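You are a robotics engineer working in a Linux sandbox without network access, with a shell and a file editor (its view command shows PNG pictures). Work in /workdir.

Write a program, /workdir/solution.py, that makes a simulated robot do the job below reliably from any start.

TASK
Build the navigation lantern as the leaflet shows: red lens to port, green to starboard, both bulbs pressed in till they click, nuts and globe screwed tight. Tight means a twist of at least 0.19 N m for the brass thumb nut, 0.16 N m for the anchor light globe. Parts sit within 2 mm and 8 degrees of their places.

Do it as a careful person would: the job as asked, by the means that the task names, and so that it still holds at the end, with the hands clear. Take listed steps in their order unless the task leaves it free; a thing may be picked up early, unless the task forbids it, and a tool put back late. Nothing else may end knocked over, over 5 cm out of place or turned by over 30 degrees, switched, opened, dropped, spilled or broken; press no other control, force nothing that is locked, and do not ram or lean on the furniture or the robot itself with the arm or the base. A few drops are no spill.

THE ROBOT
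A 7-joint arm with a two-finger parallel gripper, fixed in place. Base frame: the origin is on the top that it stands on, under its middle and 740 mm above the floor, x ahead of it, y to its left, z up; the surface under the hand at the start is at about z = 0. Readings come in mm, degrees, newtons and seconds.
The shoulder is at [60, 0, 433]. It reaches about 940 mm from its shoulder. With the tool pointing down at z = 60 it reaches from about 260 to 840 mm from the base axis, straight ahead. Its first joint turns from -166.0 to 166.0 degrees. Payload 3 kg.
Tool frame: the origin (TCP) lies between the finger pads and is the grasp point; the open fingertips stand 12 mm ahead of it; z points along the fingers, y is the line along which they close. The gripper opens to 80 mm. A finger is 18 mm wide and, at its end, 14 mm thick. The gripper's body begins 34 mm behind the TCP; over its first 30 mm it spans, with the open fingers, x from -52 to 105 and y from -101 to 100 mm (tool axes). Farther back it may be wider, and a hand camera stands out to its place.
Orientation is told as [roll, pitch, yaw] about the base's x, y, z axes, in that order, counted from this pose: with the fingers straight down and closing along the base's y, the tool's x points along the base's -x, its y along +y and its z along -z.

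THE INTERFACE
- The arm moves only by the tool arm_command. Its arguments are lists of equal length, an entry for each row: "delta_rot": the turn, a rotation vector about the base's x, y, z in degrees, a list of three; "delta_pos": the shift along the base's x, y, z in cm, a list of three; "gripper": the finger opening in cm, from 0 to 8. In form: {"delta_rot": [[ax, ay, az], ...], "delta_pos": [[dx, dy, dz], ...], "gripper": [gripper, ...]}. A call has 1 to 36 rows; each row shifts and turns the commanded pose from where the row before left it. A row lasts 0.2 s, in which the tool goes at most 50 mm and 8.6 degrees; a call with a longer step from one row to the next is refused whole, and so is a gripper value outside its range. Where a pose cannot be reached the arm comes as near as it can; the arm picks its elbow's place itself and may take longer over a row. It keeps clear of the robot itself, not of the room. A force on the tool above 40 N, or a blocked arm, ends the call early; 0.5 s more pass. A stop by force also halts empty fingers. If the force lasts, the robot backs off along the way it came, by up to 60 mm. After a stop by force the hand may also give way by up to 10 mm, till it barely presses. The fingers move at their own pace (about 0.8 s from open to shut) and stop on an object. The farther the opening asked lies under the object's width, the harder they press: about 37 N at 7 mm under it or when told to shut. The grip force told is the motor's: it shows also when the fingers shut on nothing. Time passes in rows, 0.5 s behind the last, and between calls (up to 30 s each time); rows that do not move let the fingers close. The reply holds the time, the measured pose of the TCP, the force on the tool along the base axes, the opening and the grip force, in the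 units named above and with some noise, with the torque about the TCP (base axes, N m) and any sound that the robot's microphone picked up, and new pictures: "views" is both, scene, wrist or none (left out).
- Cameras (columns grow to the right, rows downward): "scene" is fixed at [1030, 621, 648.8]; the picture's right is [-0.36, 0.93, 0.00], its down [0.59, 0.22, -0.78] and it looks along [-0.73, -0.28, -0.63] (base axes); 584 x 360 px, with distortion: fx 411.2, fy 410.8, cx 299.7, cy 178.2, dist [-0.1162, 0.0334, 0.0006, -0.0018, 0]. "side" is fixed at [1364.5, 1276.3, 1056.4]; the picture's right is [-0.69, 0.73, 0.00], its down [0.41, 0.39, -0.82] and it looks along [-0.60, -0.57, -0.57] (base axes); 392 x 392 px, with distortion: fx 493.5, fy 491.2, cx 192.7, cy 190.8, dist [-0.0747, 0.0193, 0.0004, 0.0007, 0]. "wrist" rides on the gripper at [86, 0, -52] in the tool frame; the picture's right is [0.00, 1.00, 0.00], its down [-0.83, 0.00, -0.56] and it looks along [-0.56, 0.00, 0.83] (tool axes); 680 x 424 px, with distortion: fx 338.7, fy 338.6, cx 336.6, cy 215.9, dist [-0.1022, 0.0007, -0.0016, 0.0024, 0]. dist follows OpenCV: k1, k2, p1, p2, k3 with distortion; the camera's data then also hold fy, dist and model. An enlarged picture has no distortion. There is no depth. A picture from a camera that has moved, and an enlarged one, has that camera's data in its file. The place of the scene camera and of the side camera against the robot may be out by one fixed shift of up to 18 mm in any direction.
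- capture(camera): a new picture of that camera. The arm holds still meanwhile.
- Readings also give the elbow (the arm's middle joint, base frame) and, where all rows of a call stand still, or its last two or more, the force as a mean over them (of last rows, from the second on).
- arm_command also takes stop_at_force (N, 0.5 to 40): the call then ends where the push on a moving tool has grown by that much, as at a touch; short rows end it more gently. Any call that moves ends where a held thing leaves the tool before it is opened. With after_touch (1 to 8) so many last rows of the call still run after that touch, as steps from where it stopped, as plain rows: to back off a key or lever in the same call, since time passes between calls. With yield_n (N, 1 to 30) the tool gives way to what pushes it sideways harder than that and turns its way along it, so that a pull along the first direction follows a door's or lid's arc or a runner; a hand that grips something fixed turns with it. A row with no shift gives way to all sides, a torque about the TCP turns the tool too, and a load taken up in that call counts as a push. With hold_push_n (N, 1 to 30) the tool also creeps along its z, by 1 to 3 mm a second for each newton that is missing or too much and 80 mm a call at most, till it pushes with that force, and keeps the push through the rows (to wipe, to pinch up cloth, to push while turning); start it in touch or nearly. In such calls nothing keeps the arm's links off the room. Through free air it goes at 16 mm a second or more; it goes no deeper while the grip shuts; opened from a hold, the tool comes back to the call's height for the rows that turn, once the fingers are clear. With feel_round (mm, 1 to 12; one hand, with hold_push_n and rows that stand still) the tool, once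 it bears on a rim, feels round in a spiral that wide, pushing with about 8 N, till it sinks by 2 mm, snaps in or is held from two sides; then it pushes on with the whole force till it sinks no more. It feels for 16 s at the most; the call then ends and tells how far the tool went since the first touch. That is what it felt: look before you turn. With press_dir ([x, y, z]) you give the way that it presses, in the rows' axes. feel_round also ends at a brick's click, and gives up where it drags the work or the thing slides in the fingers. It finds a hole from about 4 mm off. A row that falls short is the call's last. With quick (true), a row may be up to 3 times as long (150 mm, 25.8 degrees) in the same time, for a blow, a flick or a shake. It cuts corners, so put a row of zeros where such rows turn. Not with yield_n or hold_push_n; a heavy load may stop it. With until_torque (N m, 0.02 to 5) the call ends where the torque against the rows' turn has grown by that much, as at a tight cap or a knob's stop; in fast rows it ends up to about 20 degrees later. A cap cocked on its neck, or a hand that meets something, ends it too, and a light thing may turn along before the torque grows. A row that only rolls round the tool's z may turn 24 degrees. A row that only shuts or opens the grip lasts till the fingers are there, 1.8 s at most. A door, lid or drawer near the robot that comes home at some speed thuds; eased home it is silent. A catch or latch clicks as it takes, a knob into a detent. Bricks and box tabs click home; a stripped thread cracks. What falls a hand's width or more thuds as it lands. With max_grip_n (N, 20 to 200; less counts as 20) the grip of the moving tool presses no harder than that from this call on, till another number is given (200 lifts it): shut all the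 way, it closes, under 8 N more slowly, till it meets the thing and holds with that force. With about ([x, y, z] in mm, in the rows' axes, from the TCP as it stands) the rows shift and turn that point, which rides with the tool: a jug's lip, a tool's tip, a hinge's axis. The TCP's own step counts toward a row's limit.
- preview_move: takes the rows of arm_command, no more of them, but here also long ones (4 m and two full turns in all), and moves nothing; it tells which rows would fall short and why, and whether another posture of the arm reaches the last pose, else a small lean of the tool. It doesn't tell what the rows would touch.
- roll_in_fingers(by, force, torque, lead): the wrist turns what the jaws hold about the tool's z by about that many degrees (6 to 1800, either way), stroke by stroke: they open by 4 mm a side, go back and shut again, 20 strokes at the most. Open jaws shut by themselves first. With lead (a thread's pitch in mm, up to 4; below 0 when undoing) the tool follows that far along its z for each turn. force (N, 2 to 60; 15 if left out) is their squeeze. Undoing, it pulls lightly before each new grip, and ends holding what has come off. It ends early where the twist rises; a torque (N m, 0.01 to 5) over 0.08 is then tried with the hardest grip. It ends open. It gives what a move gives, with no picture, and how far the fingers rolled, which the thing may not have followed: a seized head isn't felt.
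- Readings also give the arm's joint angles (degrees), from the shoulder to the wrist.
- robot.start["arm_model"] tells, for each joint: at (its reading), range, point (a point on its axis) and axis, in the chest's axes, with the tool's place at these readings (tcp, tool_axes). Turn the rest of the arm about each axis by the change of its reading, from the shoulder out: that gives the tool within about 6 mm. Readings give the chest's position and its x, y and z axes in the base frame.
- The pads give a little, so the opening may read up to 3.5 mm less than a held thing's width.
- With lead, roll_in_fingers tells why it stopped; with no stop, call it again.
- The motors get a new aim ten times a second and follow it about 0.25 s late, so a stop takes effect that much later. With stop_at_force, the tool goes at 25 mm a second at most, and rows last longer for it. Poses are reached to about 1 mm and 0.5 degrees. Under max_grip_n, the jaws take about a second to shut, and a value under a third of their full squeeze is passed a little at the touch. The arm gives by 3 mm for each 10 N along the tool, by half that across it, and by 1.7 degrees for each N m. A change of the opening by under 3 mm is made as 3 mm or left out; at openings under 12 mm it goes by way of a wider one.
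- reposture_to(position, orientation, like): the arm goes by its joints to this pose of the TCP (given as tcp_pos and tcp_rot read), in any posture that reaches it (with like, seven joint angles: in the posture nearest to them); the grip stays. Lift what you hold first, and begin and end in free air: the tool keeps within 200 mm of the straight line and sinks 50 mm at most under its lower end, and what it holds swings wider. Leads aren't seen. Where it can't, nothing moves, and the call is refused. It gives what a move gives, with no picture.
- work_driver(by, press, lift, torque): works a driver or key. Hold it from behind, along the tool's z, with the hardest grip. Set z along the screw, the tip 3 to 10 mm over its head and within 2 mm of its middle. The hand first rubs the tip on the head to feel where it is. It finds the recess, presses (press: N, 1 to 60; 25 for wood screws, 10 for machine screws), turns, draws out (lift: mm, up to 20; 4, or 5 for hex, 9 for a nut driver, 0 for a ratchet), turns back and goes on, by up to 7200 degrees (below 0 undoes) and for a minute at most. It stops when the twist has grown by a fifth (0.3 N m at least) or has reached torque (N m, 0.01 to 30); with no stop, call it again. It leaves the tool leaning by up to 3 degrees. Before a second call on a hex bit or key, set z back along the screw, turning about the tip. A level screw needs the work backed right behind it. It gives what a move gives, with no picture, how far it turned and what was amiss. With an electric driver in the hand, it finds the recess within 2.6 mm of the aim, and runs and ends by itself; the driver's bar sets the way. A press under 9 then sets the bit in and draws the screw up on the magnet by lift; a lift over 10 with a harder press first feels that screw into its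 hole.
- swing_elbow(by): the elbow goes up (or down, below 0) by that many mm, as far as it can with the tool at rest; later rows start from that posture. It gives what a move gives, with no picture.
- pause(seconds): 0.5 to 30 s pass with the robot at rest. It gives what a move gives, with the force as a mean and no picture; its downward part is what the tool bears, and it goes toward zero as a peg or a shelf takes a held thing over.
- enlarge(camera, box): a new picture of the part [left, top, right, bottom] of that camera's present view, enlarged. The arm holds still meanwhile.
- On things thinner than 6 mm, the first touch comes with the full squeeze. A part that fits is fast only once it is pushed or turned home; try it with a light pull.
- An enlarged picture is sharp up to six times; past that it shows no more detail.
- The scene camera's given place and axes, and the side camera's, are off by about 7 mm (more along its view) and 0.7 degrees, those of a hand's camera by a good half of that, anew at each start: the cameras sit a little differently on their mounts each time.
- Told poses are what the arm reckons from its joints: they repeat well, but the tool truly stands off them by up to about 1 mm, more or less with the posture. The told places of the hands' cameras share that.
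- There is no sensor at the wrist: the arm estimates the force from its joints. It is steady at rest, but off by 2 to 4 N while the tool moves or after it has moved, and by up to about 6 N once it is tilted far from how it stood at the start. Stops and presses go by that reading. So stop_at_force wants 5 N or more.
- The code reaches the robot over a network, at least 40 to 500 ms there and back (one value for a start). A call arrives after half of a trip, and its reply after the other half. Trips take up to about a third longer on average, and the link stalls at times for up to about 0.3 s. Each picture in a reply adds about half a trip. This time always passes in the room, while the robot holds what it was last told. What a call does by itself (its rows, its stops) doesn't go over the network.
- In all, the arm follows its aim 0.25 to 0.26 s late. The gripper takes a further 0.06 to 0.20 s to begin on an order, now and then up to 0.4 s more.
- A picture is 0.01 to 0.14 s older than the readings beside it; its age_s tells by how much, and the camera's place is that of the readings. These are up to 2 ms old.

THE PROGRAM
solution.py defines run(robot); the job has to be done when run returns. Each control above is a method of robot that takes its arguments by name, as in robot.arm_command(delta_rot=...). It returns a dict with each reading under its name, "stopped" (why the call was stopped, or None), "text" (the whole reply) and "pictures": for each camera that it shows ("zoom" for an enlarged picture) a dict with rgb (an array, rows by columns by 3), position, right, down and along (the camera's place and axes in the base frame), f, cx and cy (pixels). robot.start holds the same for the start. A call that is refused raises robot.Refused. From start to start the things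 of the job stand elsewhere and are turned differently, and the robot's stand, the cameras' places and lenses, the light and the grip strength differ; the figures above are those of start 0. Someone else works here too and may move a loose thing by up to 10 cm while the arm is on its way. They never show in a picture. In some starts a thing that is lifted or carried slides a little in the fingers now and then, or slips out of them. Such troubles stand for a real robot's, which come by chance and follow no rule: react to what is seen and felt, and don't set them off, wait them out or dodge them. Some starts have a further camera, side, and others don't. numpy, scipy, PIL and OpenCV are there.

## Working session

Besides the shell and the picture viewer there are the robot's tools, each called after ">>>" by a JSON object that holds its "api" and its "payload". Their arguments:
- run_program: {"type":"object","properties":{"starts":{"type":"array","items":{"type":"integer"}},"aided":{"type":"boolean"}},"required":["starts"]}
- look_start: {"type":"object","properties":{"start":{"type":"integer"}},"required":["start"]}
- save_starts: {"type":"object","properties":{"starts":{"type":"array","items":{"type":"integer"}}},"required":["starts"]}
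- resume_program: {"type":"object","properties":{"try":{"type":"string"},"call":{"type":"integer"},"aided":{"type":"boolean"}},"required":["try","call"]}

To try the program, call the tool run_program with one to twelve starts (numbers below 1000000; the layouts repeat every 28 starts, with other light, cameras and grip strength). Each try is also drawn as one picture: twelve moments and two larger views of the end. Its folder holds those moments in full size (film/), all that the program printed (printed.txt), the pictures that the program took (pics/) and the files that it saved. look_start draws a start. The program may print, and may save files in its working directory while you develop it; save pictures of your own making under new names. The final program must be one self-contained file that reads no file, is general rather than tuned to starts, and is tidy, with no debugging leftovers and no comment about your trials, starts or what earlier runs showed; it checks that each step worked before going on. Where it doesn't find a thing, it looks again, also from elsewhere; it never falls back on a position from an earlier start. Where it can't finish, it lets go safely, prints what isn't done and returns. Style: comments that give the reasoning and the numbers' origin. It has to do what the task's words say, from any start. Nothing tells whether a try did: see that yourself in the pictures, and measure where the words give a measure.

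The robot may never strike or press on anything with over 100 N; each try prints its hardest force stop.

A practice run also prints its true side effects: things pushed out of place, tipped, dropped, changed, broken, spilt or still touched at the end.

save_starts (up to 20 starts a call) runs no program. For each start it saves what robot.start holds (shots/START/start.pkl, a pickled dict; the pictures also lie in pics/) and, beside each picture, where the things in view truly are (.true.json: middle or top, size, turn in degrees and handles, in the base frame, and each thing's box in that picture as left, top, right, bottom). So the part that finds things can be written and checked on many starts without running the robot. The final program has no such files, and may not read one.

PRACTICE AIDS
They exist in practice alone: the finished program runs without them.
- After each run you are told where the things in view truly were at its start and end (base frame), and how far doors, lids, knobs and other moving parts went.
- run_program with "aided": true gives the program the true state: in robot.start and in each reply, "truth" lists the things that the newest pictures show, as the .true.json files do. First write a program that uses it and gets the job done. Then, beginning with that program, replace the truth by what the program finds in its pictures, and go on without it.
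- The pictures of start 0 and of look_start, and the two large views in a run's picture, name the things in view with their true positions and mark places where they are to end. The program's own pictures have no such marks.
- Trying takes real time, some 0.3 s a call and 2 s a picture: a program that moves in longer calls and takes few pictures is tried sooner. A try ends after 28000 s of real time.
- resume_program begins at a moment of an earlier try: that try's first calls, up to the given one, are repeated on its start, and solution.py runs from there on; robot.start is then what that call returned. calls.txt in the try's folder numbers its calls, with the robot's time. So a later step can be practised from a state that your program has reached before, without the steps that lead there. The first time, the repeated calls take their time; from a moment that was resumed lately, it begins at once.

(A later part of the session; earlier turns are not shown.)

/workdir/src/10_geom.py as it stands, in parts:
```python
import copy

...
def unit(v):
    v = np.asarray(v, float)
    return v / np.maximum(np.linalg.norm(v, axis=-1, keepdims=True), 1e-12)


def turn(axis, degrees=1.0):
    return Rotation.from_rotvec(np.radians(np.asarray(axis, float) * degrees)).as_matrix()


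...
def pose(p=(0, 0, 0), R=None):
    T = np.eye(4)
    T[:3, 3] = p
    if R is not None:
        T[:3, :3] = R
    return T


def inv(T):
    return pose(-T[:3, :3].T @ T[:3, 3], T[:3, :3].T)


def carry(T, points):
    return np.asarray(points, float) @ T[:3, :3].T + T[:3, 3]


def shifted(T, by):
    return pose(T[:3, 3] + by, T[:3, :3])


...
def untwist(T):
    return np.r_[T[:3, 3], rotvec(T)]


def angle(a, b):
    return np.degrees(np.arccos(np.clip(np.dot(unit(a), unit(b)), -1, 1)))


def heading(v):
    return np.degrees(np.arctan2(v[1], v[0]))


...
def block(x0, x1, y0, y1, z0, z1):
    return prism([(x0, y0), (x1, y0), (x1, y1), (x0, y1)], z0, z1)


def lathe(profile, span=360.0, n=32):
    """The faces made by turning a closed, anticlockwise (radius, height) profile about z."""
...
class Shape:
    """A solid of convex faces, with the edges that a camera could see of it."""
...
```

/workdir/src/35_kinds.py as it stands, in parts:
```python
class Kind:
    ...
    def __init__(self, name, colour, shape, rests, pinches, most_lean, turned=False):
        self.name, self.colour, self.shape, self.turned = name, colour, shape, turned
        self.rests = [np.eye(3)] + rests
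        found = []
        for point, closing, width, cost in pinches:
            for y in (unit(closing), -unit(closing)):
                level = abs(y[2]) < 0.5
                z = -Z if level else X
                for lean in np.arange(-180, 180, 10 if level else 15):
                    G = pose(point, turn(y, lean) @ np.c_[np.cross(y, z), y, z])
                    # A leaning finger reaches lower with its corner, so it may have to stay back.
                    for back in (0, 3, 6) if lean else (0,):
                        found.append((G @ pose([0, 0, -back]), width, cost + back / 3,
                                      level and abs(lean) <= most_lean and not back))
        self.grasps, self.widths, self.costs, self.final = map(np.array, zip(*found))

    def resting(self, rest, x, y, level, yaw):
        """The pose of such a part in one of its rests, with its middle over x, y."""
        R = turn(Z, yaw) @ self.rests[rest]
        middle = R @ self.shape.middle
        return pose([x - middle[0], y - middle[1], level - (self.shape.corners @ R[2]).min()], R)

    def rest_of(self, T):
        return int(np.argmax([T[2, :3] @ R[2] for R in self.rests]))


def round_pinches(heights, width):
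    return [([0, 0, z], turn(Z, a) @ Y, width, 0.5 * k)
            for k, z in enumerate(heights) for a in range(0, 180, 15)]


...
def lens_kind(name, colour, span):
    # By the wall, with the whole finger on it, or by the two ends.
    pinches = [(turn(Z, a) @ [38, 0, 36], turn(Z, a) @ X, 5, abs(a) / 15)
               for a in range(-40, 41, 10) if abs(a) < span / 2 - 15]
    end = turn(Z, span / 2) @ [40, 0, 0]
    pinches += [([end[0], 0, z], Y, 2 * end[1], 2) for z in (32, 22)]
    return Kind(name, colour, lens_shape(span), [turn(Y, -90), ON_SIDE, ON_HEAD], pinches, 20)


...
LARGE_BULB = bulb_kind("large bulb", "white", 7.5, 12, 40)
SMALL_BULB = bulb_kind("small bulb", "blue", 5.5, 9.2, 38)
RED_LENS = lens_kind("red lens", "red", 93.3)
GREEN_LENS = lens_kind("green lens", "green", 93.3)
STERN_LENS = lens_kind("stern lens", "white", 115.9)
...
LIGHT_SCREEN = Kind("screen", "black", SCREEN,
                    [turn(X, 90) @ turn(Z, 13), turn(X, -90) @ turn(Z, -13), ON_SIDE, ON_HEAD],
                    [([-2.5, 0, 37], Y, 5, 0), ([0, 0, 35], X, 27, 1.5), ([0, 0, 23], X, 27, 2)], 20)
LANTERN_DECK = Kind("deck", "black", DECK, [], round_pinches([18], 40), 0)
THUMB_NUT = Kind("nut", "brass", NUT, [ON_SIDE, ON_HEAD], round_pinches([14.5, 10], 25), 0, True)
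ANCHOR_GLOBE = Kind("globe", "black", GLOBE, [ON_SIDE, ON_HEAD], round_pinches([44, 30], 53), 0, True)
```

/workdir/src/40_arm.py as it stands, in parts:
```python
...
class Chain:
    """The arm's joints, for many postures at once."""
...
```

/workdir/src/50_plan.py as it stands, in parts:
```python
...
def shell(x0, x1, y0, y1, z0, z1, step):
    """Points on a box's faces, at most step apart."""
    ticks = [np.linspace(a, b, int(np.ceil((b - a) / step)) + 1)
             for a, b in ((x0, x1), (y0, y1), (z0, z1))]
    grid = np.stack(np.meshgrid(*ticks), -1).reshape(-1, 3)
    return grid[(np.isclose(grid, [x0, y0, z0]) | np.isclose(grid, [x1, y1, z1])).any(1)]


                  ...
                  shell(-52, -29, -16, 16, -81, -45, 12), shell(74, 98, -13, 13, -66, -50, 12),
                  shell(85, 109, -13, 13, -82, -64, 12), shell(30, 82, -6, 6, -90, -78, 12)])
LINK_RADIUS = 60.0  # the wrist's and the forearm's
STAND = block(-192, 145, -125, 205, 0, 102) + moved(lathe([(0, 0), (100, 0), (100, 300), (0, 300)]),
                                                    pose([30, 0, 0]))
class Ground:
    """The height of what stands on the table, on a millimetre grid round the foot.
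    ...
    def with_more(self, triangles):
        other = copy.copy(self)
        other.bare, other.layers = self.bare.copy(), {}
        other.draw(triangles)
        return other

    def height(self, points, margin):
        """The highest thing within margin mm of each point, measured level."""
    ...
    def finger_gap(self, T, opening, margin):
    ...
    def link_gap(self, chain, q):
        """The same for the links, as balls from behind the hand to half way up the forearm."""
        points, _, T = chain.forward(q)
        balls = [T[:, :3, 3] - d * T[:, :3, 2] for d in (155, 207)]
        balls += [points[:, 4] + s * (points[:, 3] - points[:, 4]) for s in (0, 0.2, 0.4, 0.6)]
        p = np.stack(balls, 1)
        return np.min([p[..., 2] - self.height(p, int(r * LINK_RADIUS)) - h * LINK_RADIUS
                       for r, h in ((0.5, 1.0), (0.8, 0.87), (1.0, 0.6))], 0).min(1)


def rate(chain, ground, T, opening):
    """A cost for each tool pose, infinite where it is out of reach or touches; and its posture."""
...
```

```bash
cd /workdir && python - <<'EOF'
s=open('src/35_kinds.py').read()
a=s.index('        found = []'); b=s.index('    def resting')
s=s[:a]+'''        found = []
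        for point, closing, width, cost in pinches:
            for y in (unit(closing), -unit(closing)):
                level = abs(y[2]) < 0.5
                z = -Z if level else X
                for lean in range(-180, 180, 10):
                    found.append((pose(point, turn(y, lean) @ np.c_[np.cross(y, z), y, z]), width,
                                  cost, level and abs(lean) <= most_lean))
        self.grasps, self.widths, self.costs, self.final = map(np.array, zip(*found))
        self.cloud = np.vstack([np.linspace(a, b, int(np.linalg.norm(b - a) / 2) + 2)
                                for a, b in zip(shape.start, shape.end)])
        self.cloud = np.unique(self.cloud.round(2), axis=0).astype(np.float32)

    def bite(self, G, width):
        """How far inside the pads the part is touched, for tool poses G in the part's frame.

        It is below zero where a finger's shank or the palm would meet the part first.
        """
        G = G.astype(np.float32)
        x, y, z = ((self.cloud - G[:, None, :3, 3]) @ G[:, :3, :3]).transpose(2, 0, 1)
        inside, half = np.minimum(9 - abs(x), 12 - abs(z)), width[:, None] / 2
        depth = np.minimum(*(np.where(side * y > half - 1, inside, -1).max(1) for side in (1, -1)))
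        fouled = (abs(x) < 9) & (z < 12) & (abs(y) > half + 1.6) | (abs(x) < 20) & (z < -31)
        return np.where(fouled.any(1), -1, depth)

'''+s[b:]
s=s.replace('round_pinches([14.5, 10], 25)','round_pinches([15, 10], 24.6)').replace('round_pinches([44, 30], 53)','round_pinches([45, 30], 52)')
s=s.replace('''    end = turn(Z, span / 2) @ [40, 0, 0]
    pinches += [([end[0], 0, z], Y, 2 * end[1], 2) for z in (32, 22)]
''','''    end = turn(Z, span / 2) @ [40, 0, 0]
    pinches += [([end[0], 0, z], Y, 2 * end[1], 2) for z in (32, 22)] + [([38, 0, 22.5], Z, 45, 2)]
''').replace('turn(Z, a) @ X, 5, abs(a) / 15','turn(Z, a) @ X, 4.5, abs(a) / 15')
open('src/35_kinds.py','w').write(s)
EOF
cat >> src/50_plan.py <<'EOF'


# ---------------------------------------------------------------------------------------------
# Choosing a grasp
# ---------------------------------------------------------------------------------------------

# grasp is the tool's pose in the part's frame and target the part's pose at the end. A carry that
# is not final only sets the part down where, or how, it can be taken better.
Carry = namedtuple("Carry", "cost grasp width bite pick_q target put_q final")


def opening_for(width, gap=6.0):
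    return np.clip(width + 2 * gap, 12, 80)


def release_for(width):
    return opening_for(width, 4.0)


def list_picks(chain, ground, kind, T):
    """The grasps that are possible on a part at T, as carries without a target, best first."""
    crowded = ground.with_more(carry(T, kind.shape.triangles))
    k = np.flatnonzero((T @ kind.grasps)[:, 2, 2] < -0.3)
    tools = T @ kind.grasps[k]
    # On a low part the hand stays up by as much as its fingertips need.
    lift = np.maximum(0, 1.2 - crowded.finger_gap(tools, opening_for(kind.widths[k]), 2))
    tools[:, 2, 3] += lift
    k, tools, lift = (v[lift < 15] for v in (k, tools, lift))
    cost, q = rate(chain, crowded, tools, opening_for(kind.widths[k]))
    k, tools, lift, cost, q = (v[cost < np.inf] for v in (k, tools, lift, cost, q))
    grasps, widths = inv(T) @ tools, kind.widths[k]
    bite = kind.bite(grasps, widths)
    cost += kind.costs[k] + lift / 4 + np.maximum(0, 6 - bite) / 2
    good = (bite > 1.2) & (ground.finger_gap(tools, widths, 1) > 0.5)
    return [Carry(cost[i], grasps[i], widths[i], bite[i], q[i], None, None,
                  kind.final[k[i]] and lift[i] < 3) for i in np.argsort(cost) if good[i]]


def best_puts(chain, ground, picks, targets_for, count, tries):
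    """The best few of the carries that take one of these picks to one of its targets."""
    found = []
    for pick in picks[:tries]:
        if len(found) >= count and pick.cost > found[count - 1].cost:
            break
        targets, extra = targets_for(pick)
        cost, q = rate(chain, ground, targets @ pick.grasp, release_for(pick.width))
        cost += pick.cost + extra + np.abs(q - pick.pick_q).max(1) / 200
        found += [pick._replace(cost=cost[i], target=targets[i], put_q=q[i])
                  for i in np.argsort(cost)[:2] if cost[i] < np.inf]
        found.sort(key=lambda c: c.cost)
    return found[:count]


def free_spots(chain, ground, foot, near):
    """Clear places on the board within easy reach, and a cost for each."""
    x, y = np.meshgrid(np.arange(BOARD[0] + 40, BOARD[1] - 39, 10),
                       np.arange(BOARD[2] + 40, BOARD[3] - 39, 10))
    p = carry(foot, np.c_[x.ravel(), y.ravel(), np.full(x.size, BOARD_TOP)])
    level = foot[2, 3] + BOARD_TOP + 1
    reach = np.linalg.norm((p - chain.points[0])[:, :2], axis=1)
    p = p[(ground.height(p, 42) < level) & (reach > 330) & (reach < 720)]
    cost = np.linalg.norm(p - near, axis=1) / 300 + (ground.height(p, 60) > level)
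    keep = []
    for i in np.argsort(cost):
        if all(np.linalg.norm(p[i] - p[j]) > 35 for j in keep):
            keep.append(i)
    return p[keep], cost[keep]


def choose_carry(chain, ground, foot, kind, T, seats, banned=lambda pick: False, stops=3):
    """The next carry on the way from pose T to one of the seats, with that many stops at most."""
    picks = [p for p in list_picks(chain, ground, kind, T) if not banned(p)]
    if kind.rest_of(T) == 0:
        direct = best_puts(chain, ground, [p for p in picks if p.final],
                           lambda pick: (seats, 0), 1, 40)
        if direct or not stops:
            return direct[0] if direct else None
    spots, spot_cost = free_spots(chain, ground, foot, carry(T, kind.shape.middle))
    # Upright if it can be done; else onto a side first, from where it can be stood up.
    rests = range(1 if stops == 1 else len(kind.rests)) if stops else ()
    for rest in (r for r in rests if kind.rests[r][2, 2] > -0.5):
        targets = np.array([kind.resting(rest, *p, yaw) for p in spots for yaw in range(0, 360, 20)])

        def targets_for(pick):
            roll = -heading(pick.grasp[:3, 2]) if kind.turned and rest else 0
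            return targets @ pose(R=turn(Z, roll)), np.repeat(spot_cost, 18)

        def tilt(pick):
            return angle((targets_for(pick)[0][0] @ pick.grasp)[:3, 2], -Z)

        usable = sorted(((p.cost + tilt(p) / 20, i) for i, p in enumerate(picks) if tilt(p) < 72)
                        if len(spots) else ())
        for option in best_puts(chain, ground, [picks[i] for _, i in usable], targets_for, 4, 10):
            if choose_carry(chain, ground, foot, kind, option.target, seats,
                            stops=0 if rest == 0 else stops - 1):
                return option._replace(final=False)
    return None
EOF
sed -i 's/^import copy$/import copy\nfrom collections import namedtuple/' src/10_geom.py
cat > tmp/truth.py <<'EOF'
import json, glob
KIND={'large lantern bulb':LARGE_BULB,'small lantern bulb':SMALL_BULB,'red side lens':RED_LENS,'green side lens':GREEN_LENS,'white stern lens':STERN_LENS,'light screen':LIGHT_SCREEN,'lantern deck':LANTERN_DECK,'brass thumb nut':THUMB_NUT,'anchor light globe':ANCHOR_GLOBE}
def truth_of(n):
    out=[]
    for f in sorted(glob.glob(f'/workdir/shots/{n%28}/pics/*.true.json')):
        for t in json.load(open(f))['things']:
            if not any(o['name']==t['name'] and o['centre']==t['centre'] for o in out): out.append(t)
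    return out
def true_pose(t):
    k=KIND[t['name']]; x,y,z=t['centre']; lv=9 if t['foot_top_z'][0]>4 else 0
    if t['tilt']>60:
        if 'bulb' in t['name']: return k.resting(1,x,y,9,t['yaw']-90)
        return k.resting(1,x,y,lv,t['yaw'])
    return k.resting(0,x,y,lv,t['yaw']+(90 if 'deck' in t['name'] else 0))
def true_world(things):
    f=[t for t in things if t['name']=='lantern foot'][0]
    foot=pose([*f['centre'][:2],0],turn(Z,f['yaw']+90))
    return foot,[(KIND[t['name']],true_pose(t)) for t in things if t['name'] in KIND]
def wedge(x0,y0,y1): return [f for k in range(28) for f in block(x0+5*k,x0+200,y0,y1,0,min(268,10*k+10))]
def statics(foot):
    s=[block(*BOARD,0,BOARD_TOP),block(-85,85,-100,100,0,PLATE_TOP),FOOT.faces,SOCKET.faces,POSTS.faces,wedge(160,-270,270)]
    return [carry(foot,Shape(f).triangles) for f in s]+[Shape(STAND).triangles]
def seats_for(kind,foot,i=0):
    spin=lambda T:[T@pose(R=turn(Z,a)) for a in range(0,360,15)]
    S={LARGE_BULB:spin(pose([0,0,FLOOR])),SMALL_BULB:spin(pose([0,0,DECK_SEAT+4])),LIGHT_SCREEN:[SLOTS[1+i%2]],RED_LENS:[pose([0,0,FLOOR],turn(Z,SECTOR/2))],GREEN_LENS:[pose([0,0,FLOOR],turn(Z,-SECTOR/2))],STERN_LENS:[pose([0,0,FLOOR],turn(Z,180))],LANTERN_DECK:[pose([0,0,DECK_SEAT])],THUMB_NUT:spin(shifted(STUDS[i%3],[0,0,DECK_SEAT+4])),ANCHOR_GLOBE:spin(pose([0,0,DECK_SEAT+4]))}[kind]
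    return foot@np.array(S)
ORDER=[LARGE_BULB,LIGHT_SCREEN,LIGHT_SCREEN,RED_LENS,GREEN_LENS,STERN_LENS,LANTERN_DECK,THUMB_NUT,THUMB_NUT,THUMB_NUT,SMALL_BULB,ANCHOR_GLOBE]
EOF
cat > tmp/plan1.py <<'EOF'
exec(open('/workdir/tmp/dev.py').read()); exec(open('/workdir/tmp/truth.py').read())
for n in [int(a) for a in sys.argv[1:]]:
    s=pickle.load(open(f'/workdir/shots/{n}/start.pkl','rb')); chain=Chain(s)
    foot,parts=true_world(truth_of(n)); parts=[list(p)+[False] for p in parts]; st=statics(foot); out=[]; t0=time.time()
    for i,kind in enumerate(ORDER):
        c=[p for p in parts if p[0] is kind and not p[2]]
        if not c: out.append(kind.name+':missing'); continue
        p=c[0]; g=Ground(foot,st+[carry(o[1],o[0].shape.triangles) for o in parts if o is not p]); seats=seats_for(kind,foot,i)
        txt=''
        for _ in range(4):
            m=choose_carry(chain,g,foot,kind,p[1],seats)
            if m is None: txt+='FAIL'; break
            ta=angle((p[1]@m.grasp)[:3,2],-Z); tb=angle((m.target@m.grasp)[:3,2],-Z)
            if not(m.final and ta<1 and m.cost<3): txt+='(%d>%d w%d b%.0f c%.1f)'%(round(ta),round(tb),m.width,m.bite,m.cost)
            p[1]=m.target
            if m.final: break
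        p[1]=seats[0]; p[2]=True
        if txt: out.append(kind.name+txt)
    print(n,'%.0fs'%(time.time()-t0),' '.join(out),flush=True)
EOF
timeout 550 python tmp/plan1.py 0 1 2 3 4 5 6 7 8 9 10 11 12 13
```

```text
0 3s large bulbFAIL screen(0>0 w5 b3 c3.1) small bulb(50>40 w18 b7 c8.3)
1 5s large bulbFAIL screen(0>0 w5 b3 c5.2) screenFAIL green lens(20>20 w4 b9 c5.8) small bulb(50>40 w18 b7 c8.4) globe(10>10 w52 b9 c1.4)
2 4s large bulb(10>0 w40 b5 c5.1)(30>60 w24 b6 c9.0) screen(0>0 w5 b3 c3.2) nut(40>40 w24 b9 c5.1) globe(10>10 w52 b9 c1.6)
3 3s large bulb(30>60 w24 b9 c6.8) screen(20>20 w27 b3 c5.9)(0>0 w5 b3 c3.0) screen(10>10 w27 b3 c4.8)(0>0 w5 b3 c4.3) red lens(30>30 w4 b9 c7.2) green lensFAIL small bulb(30>60 w18 b7 c7.5)
4 6s large bulb(10>10 w24 b9 c1.8)(10>10 w24 b9 c1.7)(10>10 w24 b9 c1.7)(10>10 w24 b9 c1.7) screen(0>0 w5 b3 c3.4) red lens(0>0 w4 b8 c4.4) small bulb(30>60 w18 b7 c7.2)Traceback (most recent call last):
  File "/workdir/tmp/plan1.py", line 4, in <module>
    foot,parts=true_world(truth_of(n)); parts=[list(p)+[False] for p in parts]; st=statics(foot); out=[]; t0=time.time()
               ~~~~~~~~~~^^^^^^^^^^^^^
  File "<string>", line 16, in true_world
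IndexError: list index out of range
```

```bash
cd /workdir && python - <<'EOF'
s=open('src/35_kinds.py').read()
a=s.index('        self.cloud = np.vstack'); b=s.index('    def bite')
s=s[:a]+'        self.cloud = shape.surface(2.5)\n\n'+s[b:]
open('src/35_kinds.py','w').write(s)
s=open('src/10_geom.py').read()
s=s.rstrip('\n')+'''

    def surface(self, step):
        """Points about step apart on the faces, corners and edges among them."""
        rings = []
        for f in self.faces:
            middle, run = f.mean(0), np.roll(f, -1, 0) - f
            inward = np.linalg.norm(np.cross(unit(run), f - middle), axis=1).min()
            outline = np.vstack([np.linspace(p, p + d, int(np.linalg.norm(d) / step) + 2)
                                 for p, d in zip(f, run)])
            rings += [middle + s * (outline - middle) for s in np.arange(1, 0, -step / inward)]
        points = np.vstack([self.corners] + rings)
        first = np.unique(np.round(points / step * 1.5), axis=0, return_index=True)[1]
        return points[first].astype(np.float32)
'''
open('src/10_geom.py','w').write(s)
s=open('tmp/truth.py').read()
s=s.replace("""    f=[t for t in things if t['name']=='lantern foot'][0]
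    foot=pose([*f['centre'][:2],0],turn(Z,f['yaw']+90))
""","""    f=[t for t in things if t['name']=='lantern foot']
    if f: foot=pose([*f[0]['centre'][:2],0],turn(Z,f[0]['yaw']+90))
    else: f=[t for t in things if t['name']=='lantern kit board']; foot=pose([*f[0]['centre'][:2],0],turn(Z,f[0]['yaw']+90))@pose([25,0,0])
""")
open('tmp/truth.py','w').write(s)
EOF
cat > tmp/plan2.py <<'EOF'
exec(open('/workdir/tmp/dev.py').read()); exec(open('/workdir/tmp/truth.py').read())
print([len(k.cloud) for k in KIND.values()])
n=0
s=pickle.load(open(f'/workdir/shots/{n}/start.pkl','rb')); chain=Chain(s)
foot,parts=true_world(truth_of(n)); st=statics(foot)
kind,T=[p for p in parts if p[0] is LARGE_BULB][0]
g=Ground(foot,st+[carry(o[1],o[0].shape.triangles) for o in parts if o[0] is not kind])
picks=list_picks(chain,g,kind,T); print(len(picks),[(round(p.cost,1),p.width,round(angle(p.grasp[:3,2],-Z))) for p in picks[:20]])
spots,c=free_spots(chain,g,foot,T[:3,3]); print(carry(inv(foot),spots)[:,:2].round().tolist())
im=cv2.applyColorMap(np.clip(g.bare*2.2,0,255).astype(np.uint8),cv2.COLORMAP_TURBO)
for p in carry(g.to_grid,spots): cv2.circle(im,(int(p[0]),int(p[1])),4,(255,255,255),-1)
cv2.imwrite('/workdir/tmp/m.png',cv2.rotate(im,cv2.ROTATE_90_COUNTERCLOCKWISE)[100:800,150:1300])
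EOF
python tmp/plan2.py
```

```text
[656, 528, 789, 789, 841, 659, 4287, 532, 2160]
1 [(np.float64(2.7), np.int64(24), 90)]
[[90.0, 160.0], [70.0, 190.0], [90.0, 220.0], [50.0, 220.0], [70.0, 250.0], [-80.0, 170.0], [-60.0, 200.0], [90.0, 280.0], [-120.0, 160.0], [-100.0, 200.0], [60.0, 300.0], [-140.0, 190.0], [100.0, 320.0], [-140.0, 230.0], [70.0, 340.0], [100.0, 360.0], [-150.0, -200.0], [-150.0, -240.0], [10.0, 220.0], [-130.0, 30.0], [-30.0, 220.0], [30.0, 250.0], [-130.0, -10.0], [-110.0, -190.0], [30.0, 340.0], [-50.0, -280.0], [-70.0, -310.0]]
```

View /workdir/tmp/m.png

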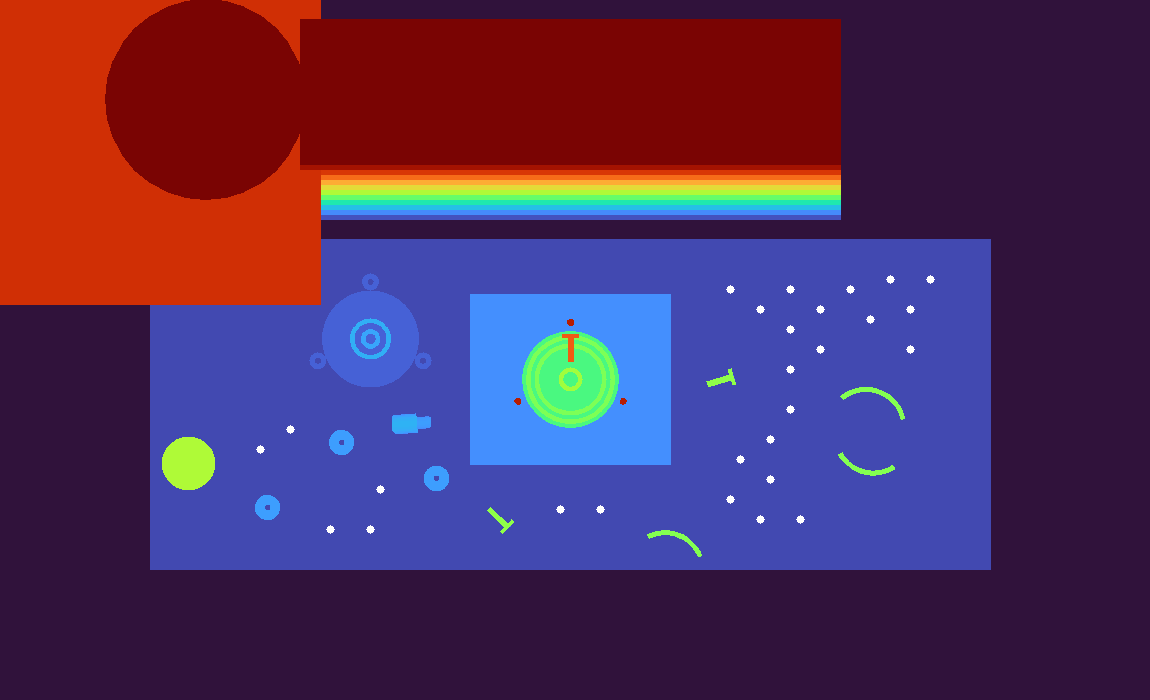

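```bash
cd /workdir && python - <<'EOF'
s=open('src/50_plan.py').read()
a=s.index('def best_puts'); 
s=s[:a]+'''def list_puts(chain, ground, picks, targets_for):
    """The carries that take one of these picks to one of its targets, best first."""
    found, best = [], np.inf
    for pick in picks:
        if pick.cost > best:
            break
        targets, extra = targets_for(pick)
        cost, q = rate(chain, ground, targets @ pick.grasp, release_for(pick.width))
        cost += pick.cost + extra + np.abs(q - pick.pick_q).max(1) / 200
        found += [pick._replace(cost=cost[i], target=targets[i], put_q=q[i])
                  for i in np.flatnonzero(cost < np.inf)]
        best = min(best, cost.min())
    return sorted(found, key=lambda c: c.cost)


def varied(carries, count):
    """The first few carries whose targets differ clearly from each other."""
    kept = []
    for c in carries:
        gaps = (untwist(inv(c.target) @ k.target) for k in kept)
        if all(np.linalg.norm(g[:3]) > 90 or np.linalg.norm(g[3:]) > 50 for g in gaps):
            kept.append(c)
            yield c
        if len(kept) == count:
            return


def free_spots(chain, ground, foot, near):
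    """Clear places on the board within easy reach, and a cost for each."""
    x, y = np.meshgrid(np.arange(BOARD[0] + 40, BOARD[1] - 39, 10),
                       np.arange(BOARD[2] + 40, BOARD[3] - 39, 10))
    p = carry(foot, np.c_[x.ravel(), y.ravel(), np.full(x.size, BOARD_TOP)])
    level = foot[2, 3] + BOARD_TOP + 1
    reach = np.linalg.norm((p - chain.points[0])[:, :2], axis=1)
    p = p[(ground.height(p, 42) < level) & (reach > 320) & (reach < 730)]
    cost = (np.linalg.norm(p - near, axis=1) / 300 + (ground.height(p, 60) > level)
            + (ground.height(p, 130) > 90))
    keep = []
    for i in np.argsort(cost):
        if not keep or np.linalg.norm(p[keep] - p[i], axis=1).min() > 35:
            keep.append(i)
    return p[keep], cost[keep]


def set_downs(chain, ground, kind, picks, rest, spots, spot_cost):
    """The carries that leave the part on a free spot, resting in the given way."""
    yaws = range(0, 360, 20)
    targets = np.array([kind.resting(rest, *p, yaw) for p in spots for yaw in yaws])

    def targets_for(pick):
        # A round part lies on any side: take the one that faces away from the hand.
        roll = -heading(pick.grasp[:3, 2]) if kind.turned and rest else 0
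        return targets @ pose(R=turn(Z, roll)), np.repeat(spot_cost, len(yaws))

    tilts = [angle((targets_for(p)[0][0] @ p.grasp)[:3, 2], -Z) for p in picks]
    order = np.argsort([p.cost + tilt / 20 for p, tilt in zip(picks, tilts)])
    usable = [picks[i]._replace(final=False) for i in order if tilts[i] < 72]
    return list_puts(chain, ground, usable[:12], targets_for)


def choose_carry(chain, ground, foot, kind, T, seats, allowed=lambda pick: True, stops=3):
    """The next carry on the way from pose T to one of the seats, with that many stops at most."""
    picks = [p for p in list_picks(chain, ground, kind, T) if allowed(p)]
    if kind.rest_of(T) == 0:
        direct = list_puts(chain, ground, [p for p in picks if p.final], lambda pick: (seats, 0))
        if direct:
            return direct[0]
    if not stops:
        return None
    spots, spot_cost = free_spots(chain, ground, foot, carry(T, kind.shape.middle))
    # Upright at once if it can be done; else onto a side first, where it can be stood up.
    sides = [r for r, R in enumerate(kind.rests) if abs(R[2, 2]) < 0.5]
    for left in range(stops if len(spots) else 0):
        for rest in sides if left else [0]:
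            for option in varied(set_downs(chain, ground, kind, picks, rest, spots, spot_cost), 6):
                if choose_carry(chain, ground, foot, kind, option.target, seats, stops=left):
                    return option
    return None
'''
s=s.replace('''        balls = [T[:, :3, 3] - d * T[:, :3, 2] for d in (155, 207)]
        balls += [points[:, 4] + s * (points[:, 3] - points[:, 4]) for s in (0, 0.2, 0.4, 0.6)]
''','''        balls = [T[:, :3, 3] - 195 * T[:, :3, 2]]
        balls += [points[:, 4] + s * (points[:, 3] - points[:, 4]) for s in (0, 0.2, 0.4, 0.6)]
''').replace('''shell(30, 82, -6, 6, -90, -78, 12)])''','''shell(30, 82, -6, 6, -90, -78, 12),
                  Shape(lathe([(45, -155), (45, -107), (44, -107), (44, -155)], n=20)).surface(16)])''')
open('src/50_plan.py','w').write(s)
EOF
(timeout 550 python tmp/plan1.py 0 1 2 3 4 5 6 7 8 9 10 11 12 13 > tmp/o1.txt 2>&1 &  timeout 550 python tmp/plan1.py 14 15 16 17 18 19 20 21 22 23 24 26 27 > tmp/o2.txt 2>&1; wait); cat tmp/o1.txt tmp/o2.txt
```

```text
0 2s large bulb(0>0 w24 b9 c3.7)(30>60 w24 b9 c8.0) small bulb(50>40 w18 b7 c8.3)
1 3s large bulb(20>0 w40 b9 c4.8)(21>70 w24 b8 c8.4) screen(0>0 w5 b9 c3.7) screenFAIL green lens(20>20 w4 b9 c5.8) small bulb(50>40 w18 b7 c8.4) globe(10>10 w52 b9 c1.5)
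2 4s large bulb(10>0 w40 b9 c4.7)(30>60 w24 b6 c9.1) nut(40>40 w24 b9 c5.1) globe(10>10 w52 b9 c1.5)
3 3s large bulb(30>60 w24 b9 c6.7) screen(20>20 w27 b8 c4.5) screen(0>0 w27 b6 c2.9) red lens(30>30 w4 b9 c7.2) green lens(40>40 w4 b9 c9.0) small bulb(30>60 w18 b7 c7.5)
4 2s large bulb(10>10 w24 b9 c2.5)(50>40 w24 b9 c7.9) red lens(0>0 w4 b8 c4.4) small bulb(30>60 w18 b7 c7.2)
Traceback (most recent call last):
  File "/workdir/tmp/plan1.py", line 4, in <module>
    foot,parts=true_world(truth_of(n)); parts=[list(p)+[False] for p in parts]; st=statics(foot); out=[]; t0=time.time()
               ~~~~~~~~~~^^^^^^^^^^^^^
  File "<string>", line 18, in true_world
IndexError: list index out of range
14 2s large bulbFAIL screen(10>10 w5 b9 c3.7) stern lens(10>10 w67 b9 c3.3) small bulb(30>60 w18 b7 c7.4)
15 2s large bulbFAIL small bulb(30>60 w18 b7 c7.0)
16 8s large bulb(30>60 w24 b9 c7.5) screenFAIL red lensFAIL nut(10>10 w24 b9 c1.9) nut(10>10 w24 b9 c2.4) nut(20>20 w24 b9 c3.0)
17 2s large bulb(0>0 w40 b9 c2.4)(50>40 w24 b9 c8.1) red lens(10>10 w4 b9 c4.4) small bulb(20>70 w18 b8 c9.2)
18 7s large bulb(20>70 w24 b9 c7.9) red lensFAIL nut(30>30 w24 b8 c5.1) nut(10>10 w24 b9 c3.4) small bulb(0>0 w38 b9 c4.6)(20>70 w18 b8 c8.6)
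19 6s large bulbFAIL screen(30>30 w27 b8 c7.4) screen(10>10 w5 b9 c4.3) nut(10>10 w24 b9 c2.9) nut(10>10 w24 b9 c1.5) small bulb(0>0 w18 b9 c2.5)(50>40 w18 b7 c8.4) globe(20>20 w52 b8 c2.5)
Traceback (most recent call last):
  File "/workdir/tmp/plan1.py", line 4, in <module>
    foot,parts=true_world(truth_of(n)); parts=[list(p)+[False] for p in parts]; st=statics(foot); out=[]; t0=time.time()
               ~~~~~~~~~~^^^^^^^^^^^^^
  File "<string>", line 18, in true_world
IndexError: list index out of range
```

```bash
cd /workdir && python - <<'EOF'
s=open('tmp/truth.py').read()
s=s.replace("""    else: f=[t for t in things if t['name']=='lantern kit board']; foot=pose([*f[0]['centre'][:2],0],turn(Z,f[0]['yaw']+90))@pose([25,0,0])
""","""    else: f=[t for t in things if t['name']=='lantern deck']; foot=pose([*f[0]['centre'][:2],0],turn(Z,f[0]['yaw']+90))@pose([-49,200,0])
    l=[t for t in things if t['name']=='lantern leaflet']
    true_world.leaf=pose([*l[0]['centre'][:2],0],turn(Z,l[0]['yaw']+90))@pose([-96.5,0,0]) if l else foot@pose([172,0,0])
""").replace(",wedge(160,-270,270)]","]").replace("+[Shape(STAND).triangles]","+[Shape(STAND).triangles,carry(true_world.leaf,Shape(wedge(-3,-213,213)).triangles)]")
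open('tmp/truth.py','w').write(s)
s=open('tmp/plan1.py').read()
s=s.replace("txt+='FAIL'","txt+='FAIL%s'%carry(inv(foot)@p[1],kind.shape.middle).round()")
open('tmp/plan1.py','w').write(s)
EOF
(timeout 550 python tmp/plan1.py 0 1 2 3 4 5 6 7 8 9 10 11 12 13 > tmp/o1.txt 2>&1 &  timeout 550 python tmp/plan1.py 14 15 16 17 18 19 20 21 22 23 24 26 27 > tmp/o2.txt 2>&1; wait); cat tmp/o1.txt tmp/o2.txt | sed 's/ bulb//g; s/ b9//g'
```

```text
0 2s large(0>0 w24 c3.7)(30>60 w24 c7.0) small(50>40 w18 b7 c8.3)
1 3s large(20>0 w40 c4.5)(21>70 w24 b8 c9.4) screen(0>0 w5 c3.7) screen(10>10 w5 c3.9) green lens(20>20 w4 c5.8) small(50>40 w18 b7 c8.4) globe(10>10 w52 c1.5)
2 3s large(10>0 w40 c4.7)(30>60 w24 b6 c9.1) nut(40>40 w24 c5.1) globe(10>10 w52 c1.5)
3 3s large(30>60 w24 c6.7) screen(20>20 w27 b8 c4.5) screen(0>0 w27 b6 c1.8) red lens(30>30 w4 c7.2) green lens(40>40 w4 c8.9) small(30>60 w18 b7 c7.5)
4 3s large(10>10 w24 c2.5)(50>40 w24 c7.8) red lens(0>0 w4 b8 c4.4) small(30>60 w18 b7 c7.2)
5 4s large(0>0 w40 c2.4)(0>0 w40 c2.7)(20>70 w24 c10.8) screenFAIL[118.  14.  32.] green lens(10>10 w4 c5.7) nut(10>10 w24 c1.6) smallFAIL[-149. -240.   18.] globe(20>20 w52 b8 c2.8)
6 2s large(20>0 w40 c4.2)(30>60 w24 b6 c7.3) screen(10>10 w27 b7 c2.8) small(30>60 w18 b7 c7.1)
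7 6s large(0>0 w40 c2.8)(50>40 w24 c8.2) screen(10>10 w5 c2.9) nut(20>20 w24 c2.9) nut(20>20 w24 c2.8) small(20>70 w18 b8 c8.7) globe(10>10 w52 c2.5)
8 3s large(0>0 w24 c0.8)(20>70 w24 c8.7) red lens(10>10 w58 c3.3) small(20>0 w38 c5.3)(30>60 w18 b4 c8.9)
9 2s large(30>60 w24 c6.4) screenFAIL[-237.  232.    5.] screen(20>20 w27 b8 c5.3) small(0>0 w18 c1.2)(20>70 w18 b8 c8.1)
10 3s large(10>10 w24 c3.2)(20>70 w24 c8.4) screen(0>0 w5 c3.3) stern lens(10>10 w4 b8 c3.3) small(50>40 w18 b7 c8.7) globe(10>10 w52 c1.5)
11 3s large(10>0 w40 c3.4)(30>60 w24 b6 c8.2) red lens(20>20 w58 c6.2) small(0>0 w18 c1.1)(20>70 w18 b8 c10.5)
12 3s large(10>0 w40 c5.2)(21>70 w24 b8 c10.2) screen(20>20 w27 b8 c4.2) small(30>60 w18 b7 c7.3)
13 5s largeFAIL[-16. 131.  21.] screen(0>0 w5 c4.0) nut(30>30 w24 b8 c6.5) nut(10>10 w24 c2.7) nut(20>20 w24 c2.7) globe(10>10 w52 c1.6)
14 2s largeFAIL[112.  13.  21.] stern lens(10>10 w67 c3.3) small(30>60 w18 b7 c7.4)
15 2s large(10>10 w24 c4.3)(50>40 w24 c7.8) small(30>60 w18 b7 c7.0)
16 8s large(30>60 w24 c7.5) screenFAIL[134. -37.  32.] red lensFAIL[-185.  287.    8.] nut(10>10 w24 c1.9) nut(10>10 w24 c2.4) nut(20>20 w24 c3.0)
17 2s large(0>0 w40 c2.4)(50>40 w24 c8.1) red lens(10>10 w4 c4.4) small(20>70 w18 b8 c9.2)
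18 7s large(20>70 w24 c7.9) red lensFAIL[-224.  341.    8.] nut(30>30 w24 b8 c5.1) nut(10>10 w24 c3.4) small(0>0 w38 c4.6)(20>70 w18 b8 c8.6)
19 6s largeFAIL[138. 116.  21.] screen(30>30 w27 b8 c7.3) screen(10>10 w5 c4.3) nut(10>10 w24 c2.9) nut(10>10 w24 c1.5) small(0>0 w18 c2.5)(50>40 w18 b7 c8.3) globe(20>20 w52 b8 c2.5)
20 2s large(10>10 w24 c3.8)(50>40 w24 c8.4) small(30>60 w18 b7 c7.1)
21 3s large(0>0 w24 c0.8)(20>70 w24 c7.9) screen(50>50 w5 b6 c11.2) nut(20>20 w24 c2.8) smallFAIL[-123. -215.   18.] globe(20>20 w52 b8 c3.3)
22 5s large(0>0 w40 c2.9)(20>70 w24 c8.5) screen(0>0 w5 c1.6) nut(10>10 w24 c2.3) nut(40>40 w24 c6.0) globe(10>10 w52 c1.7)
23 2s large(20>70 w24 c8.1) screen(10>10 w5 c4.4) nut(30>30 w24 b8 c5.1)
24 2s large(10>0 w40 c3.5)(30>60 w24 b6 c10.0) small(0>0 w38 c3.2)(20>70 w18 b8 c8.3)
26 5s large(10>10 w24 c3.5)(20>70 w24 c9.6) red lens(10>10 w58 c3.3) green lensFAIL[-201.  221.    8.] nut(10>10 w24 c1.8) small(0>0 w18 c2.8)(30>60 w18 b7 c9.0) globe(20>20 w52 b8 c2.5)
27 2s large(10>10 w24 c3.1)(20>70 w24 c9.1) small(50>40 w18 b7 c7.0)
```

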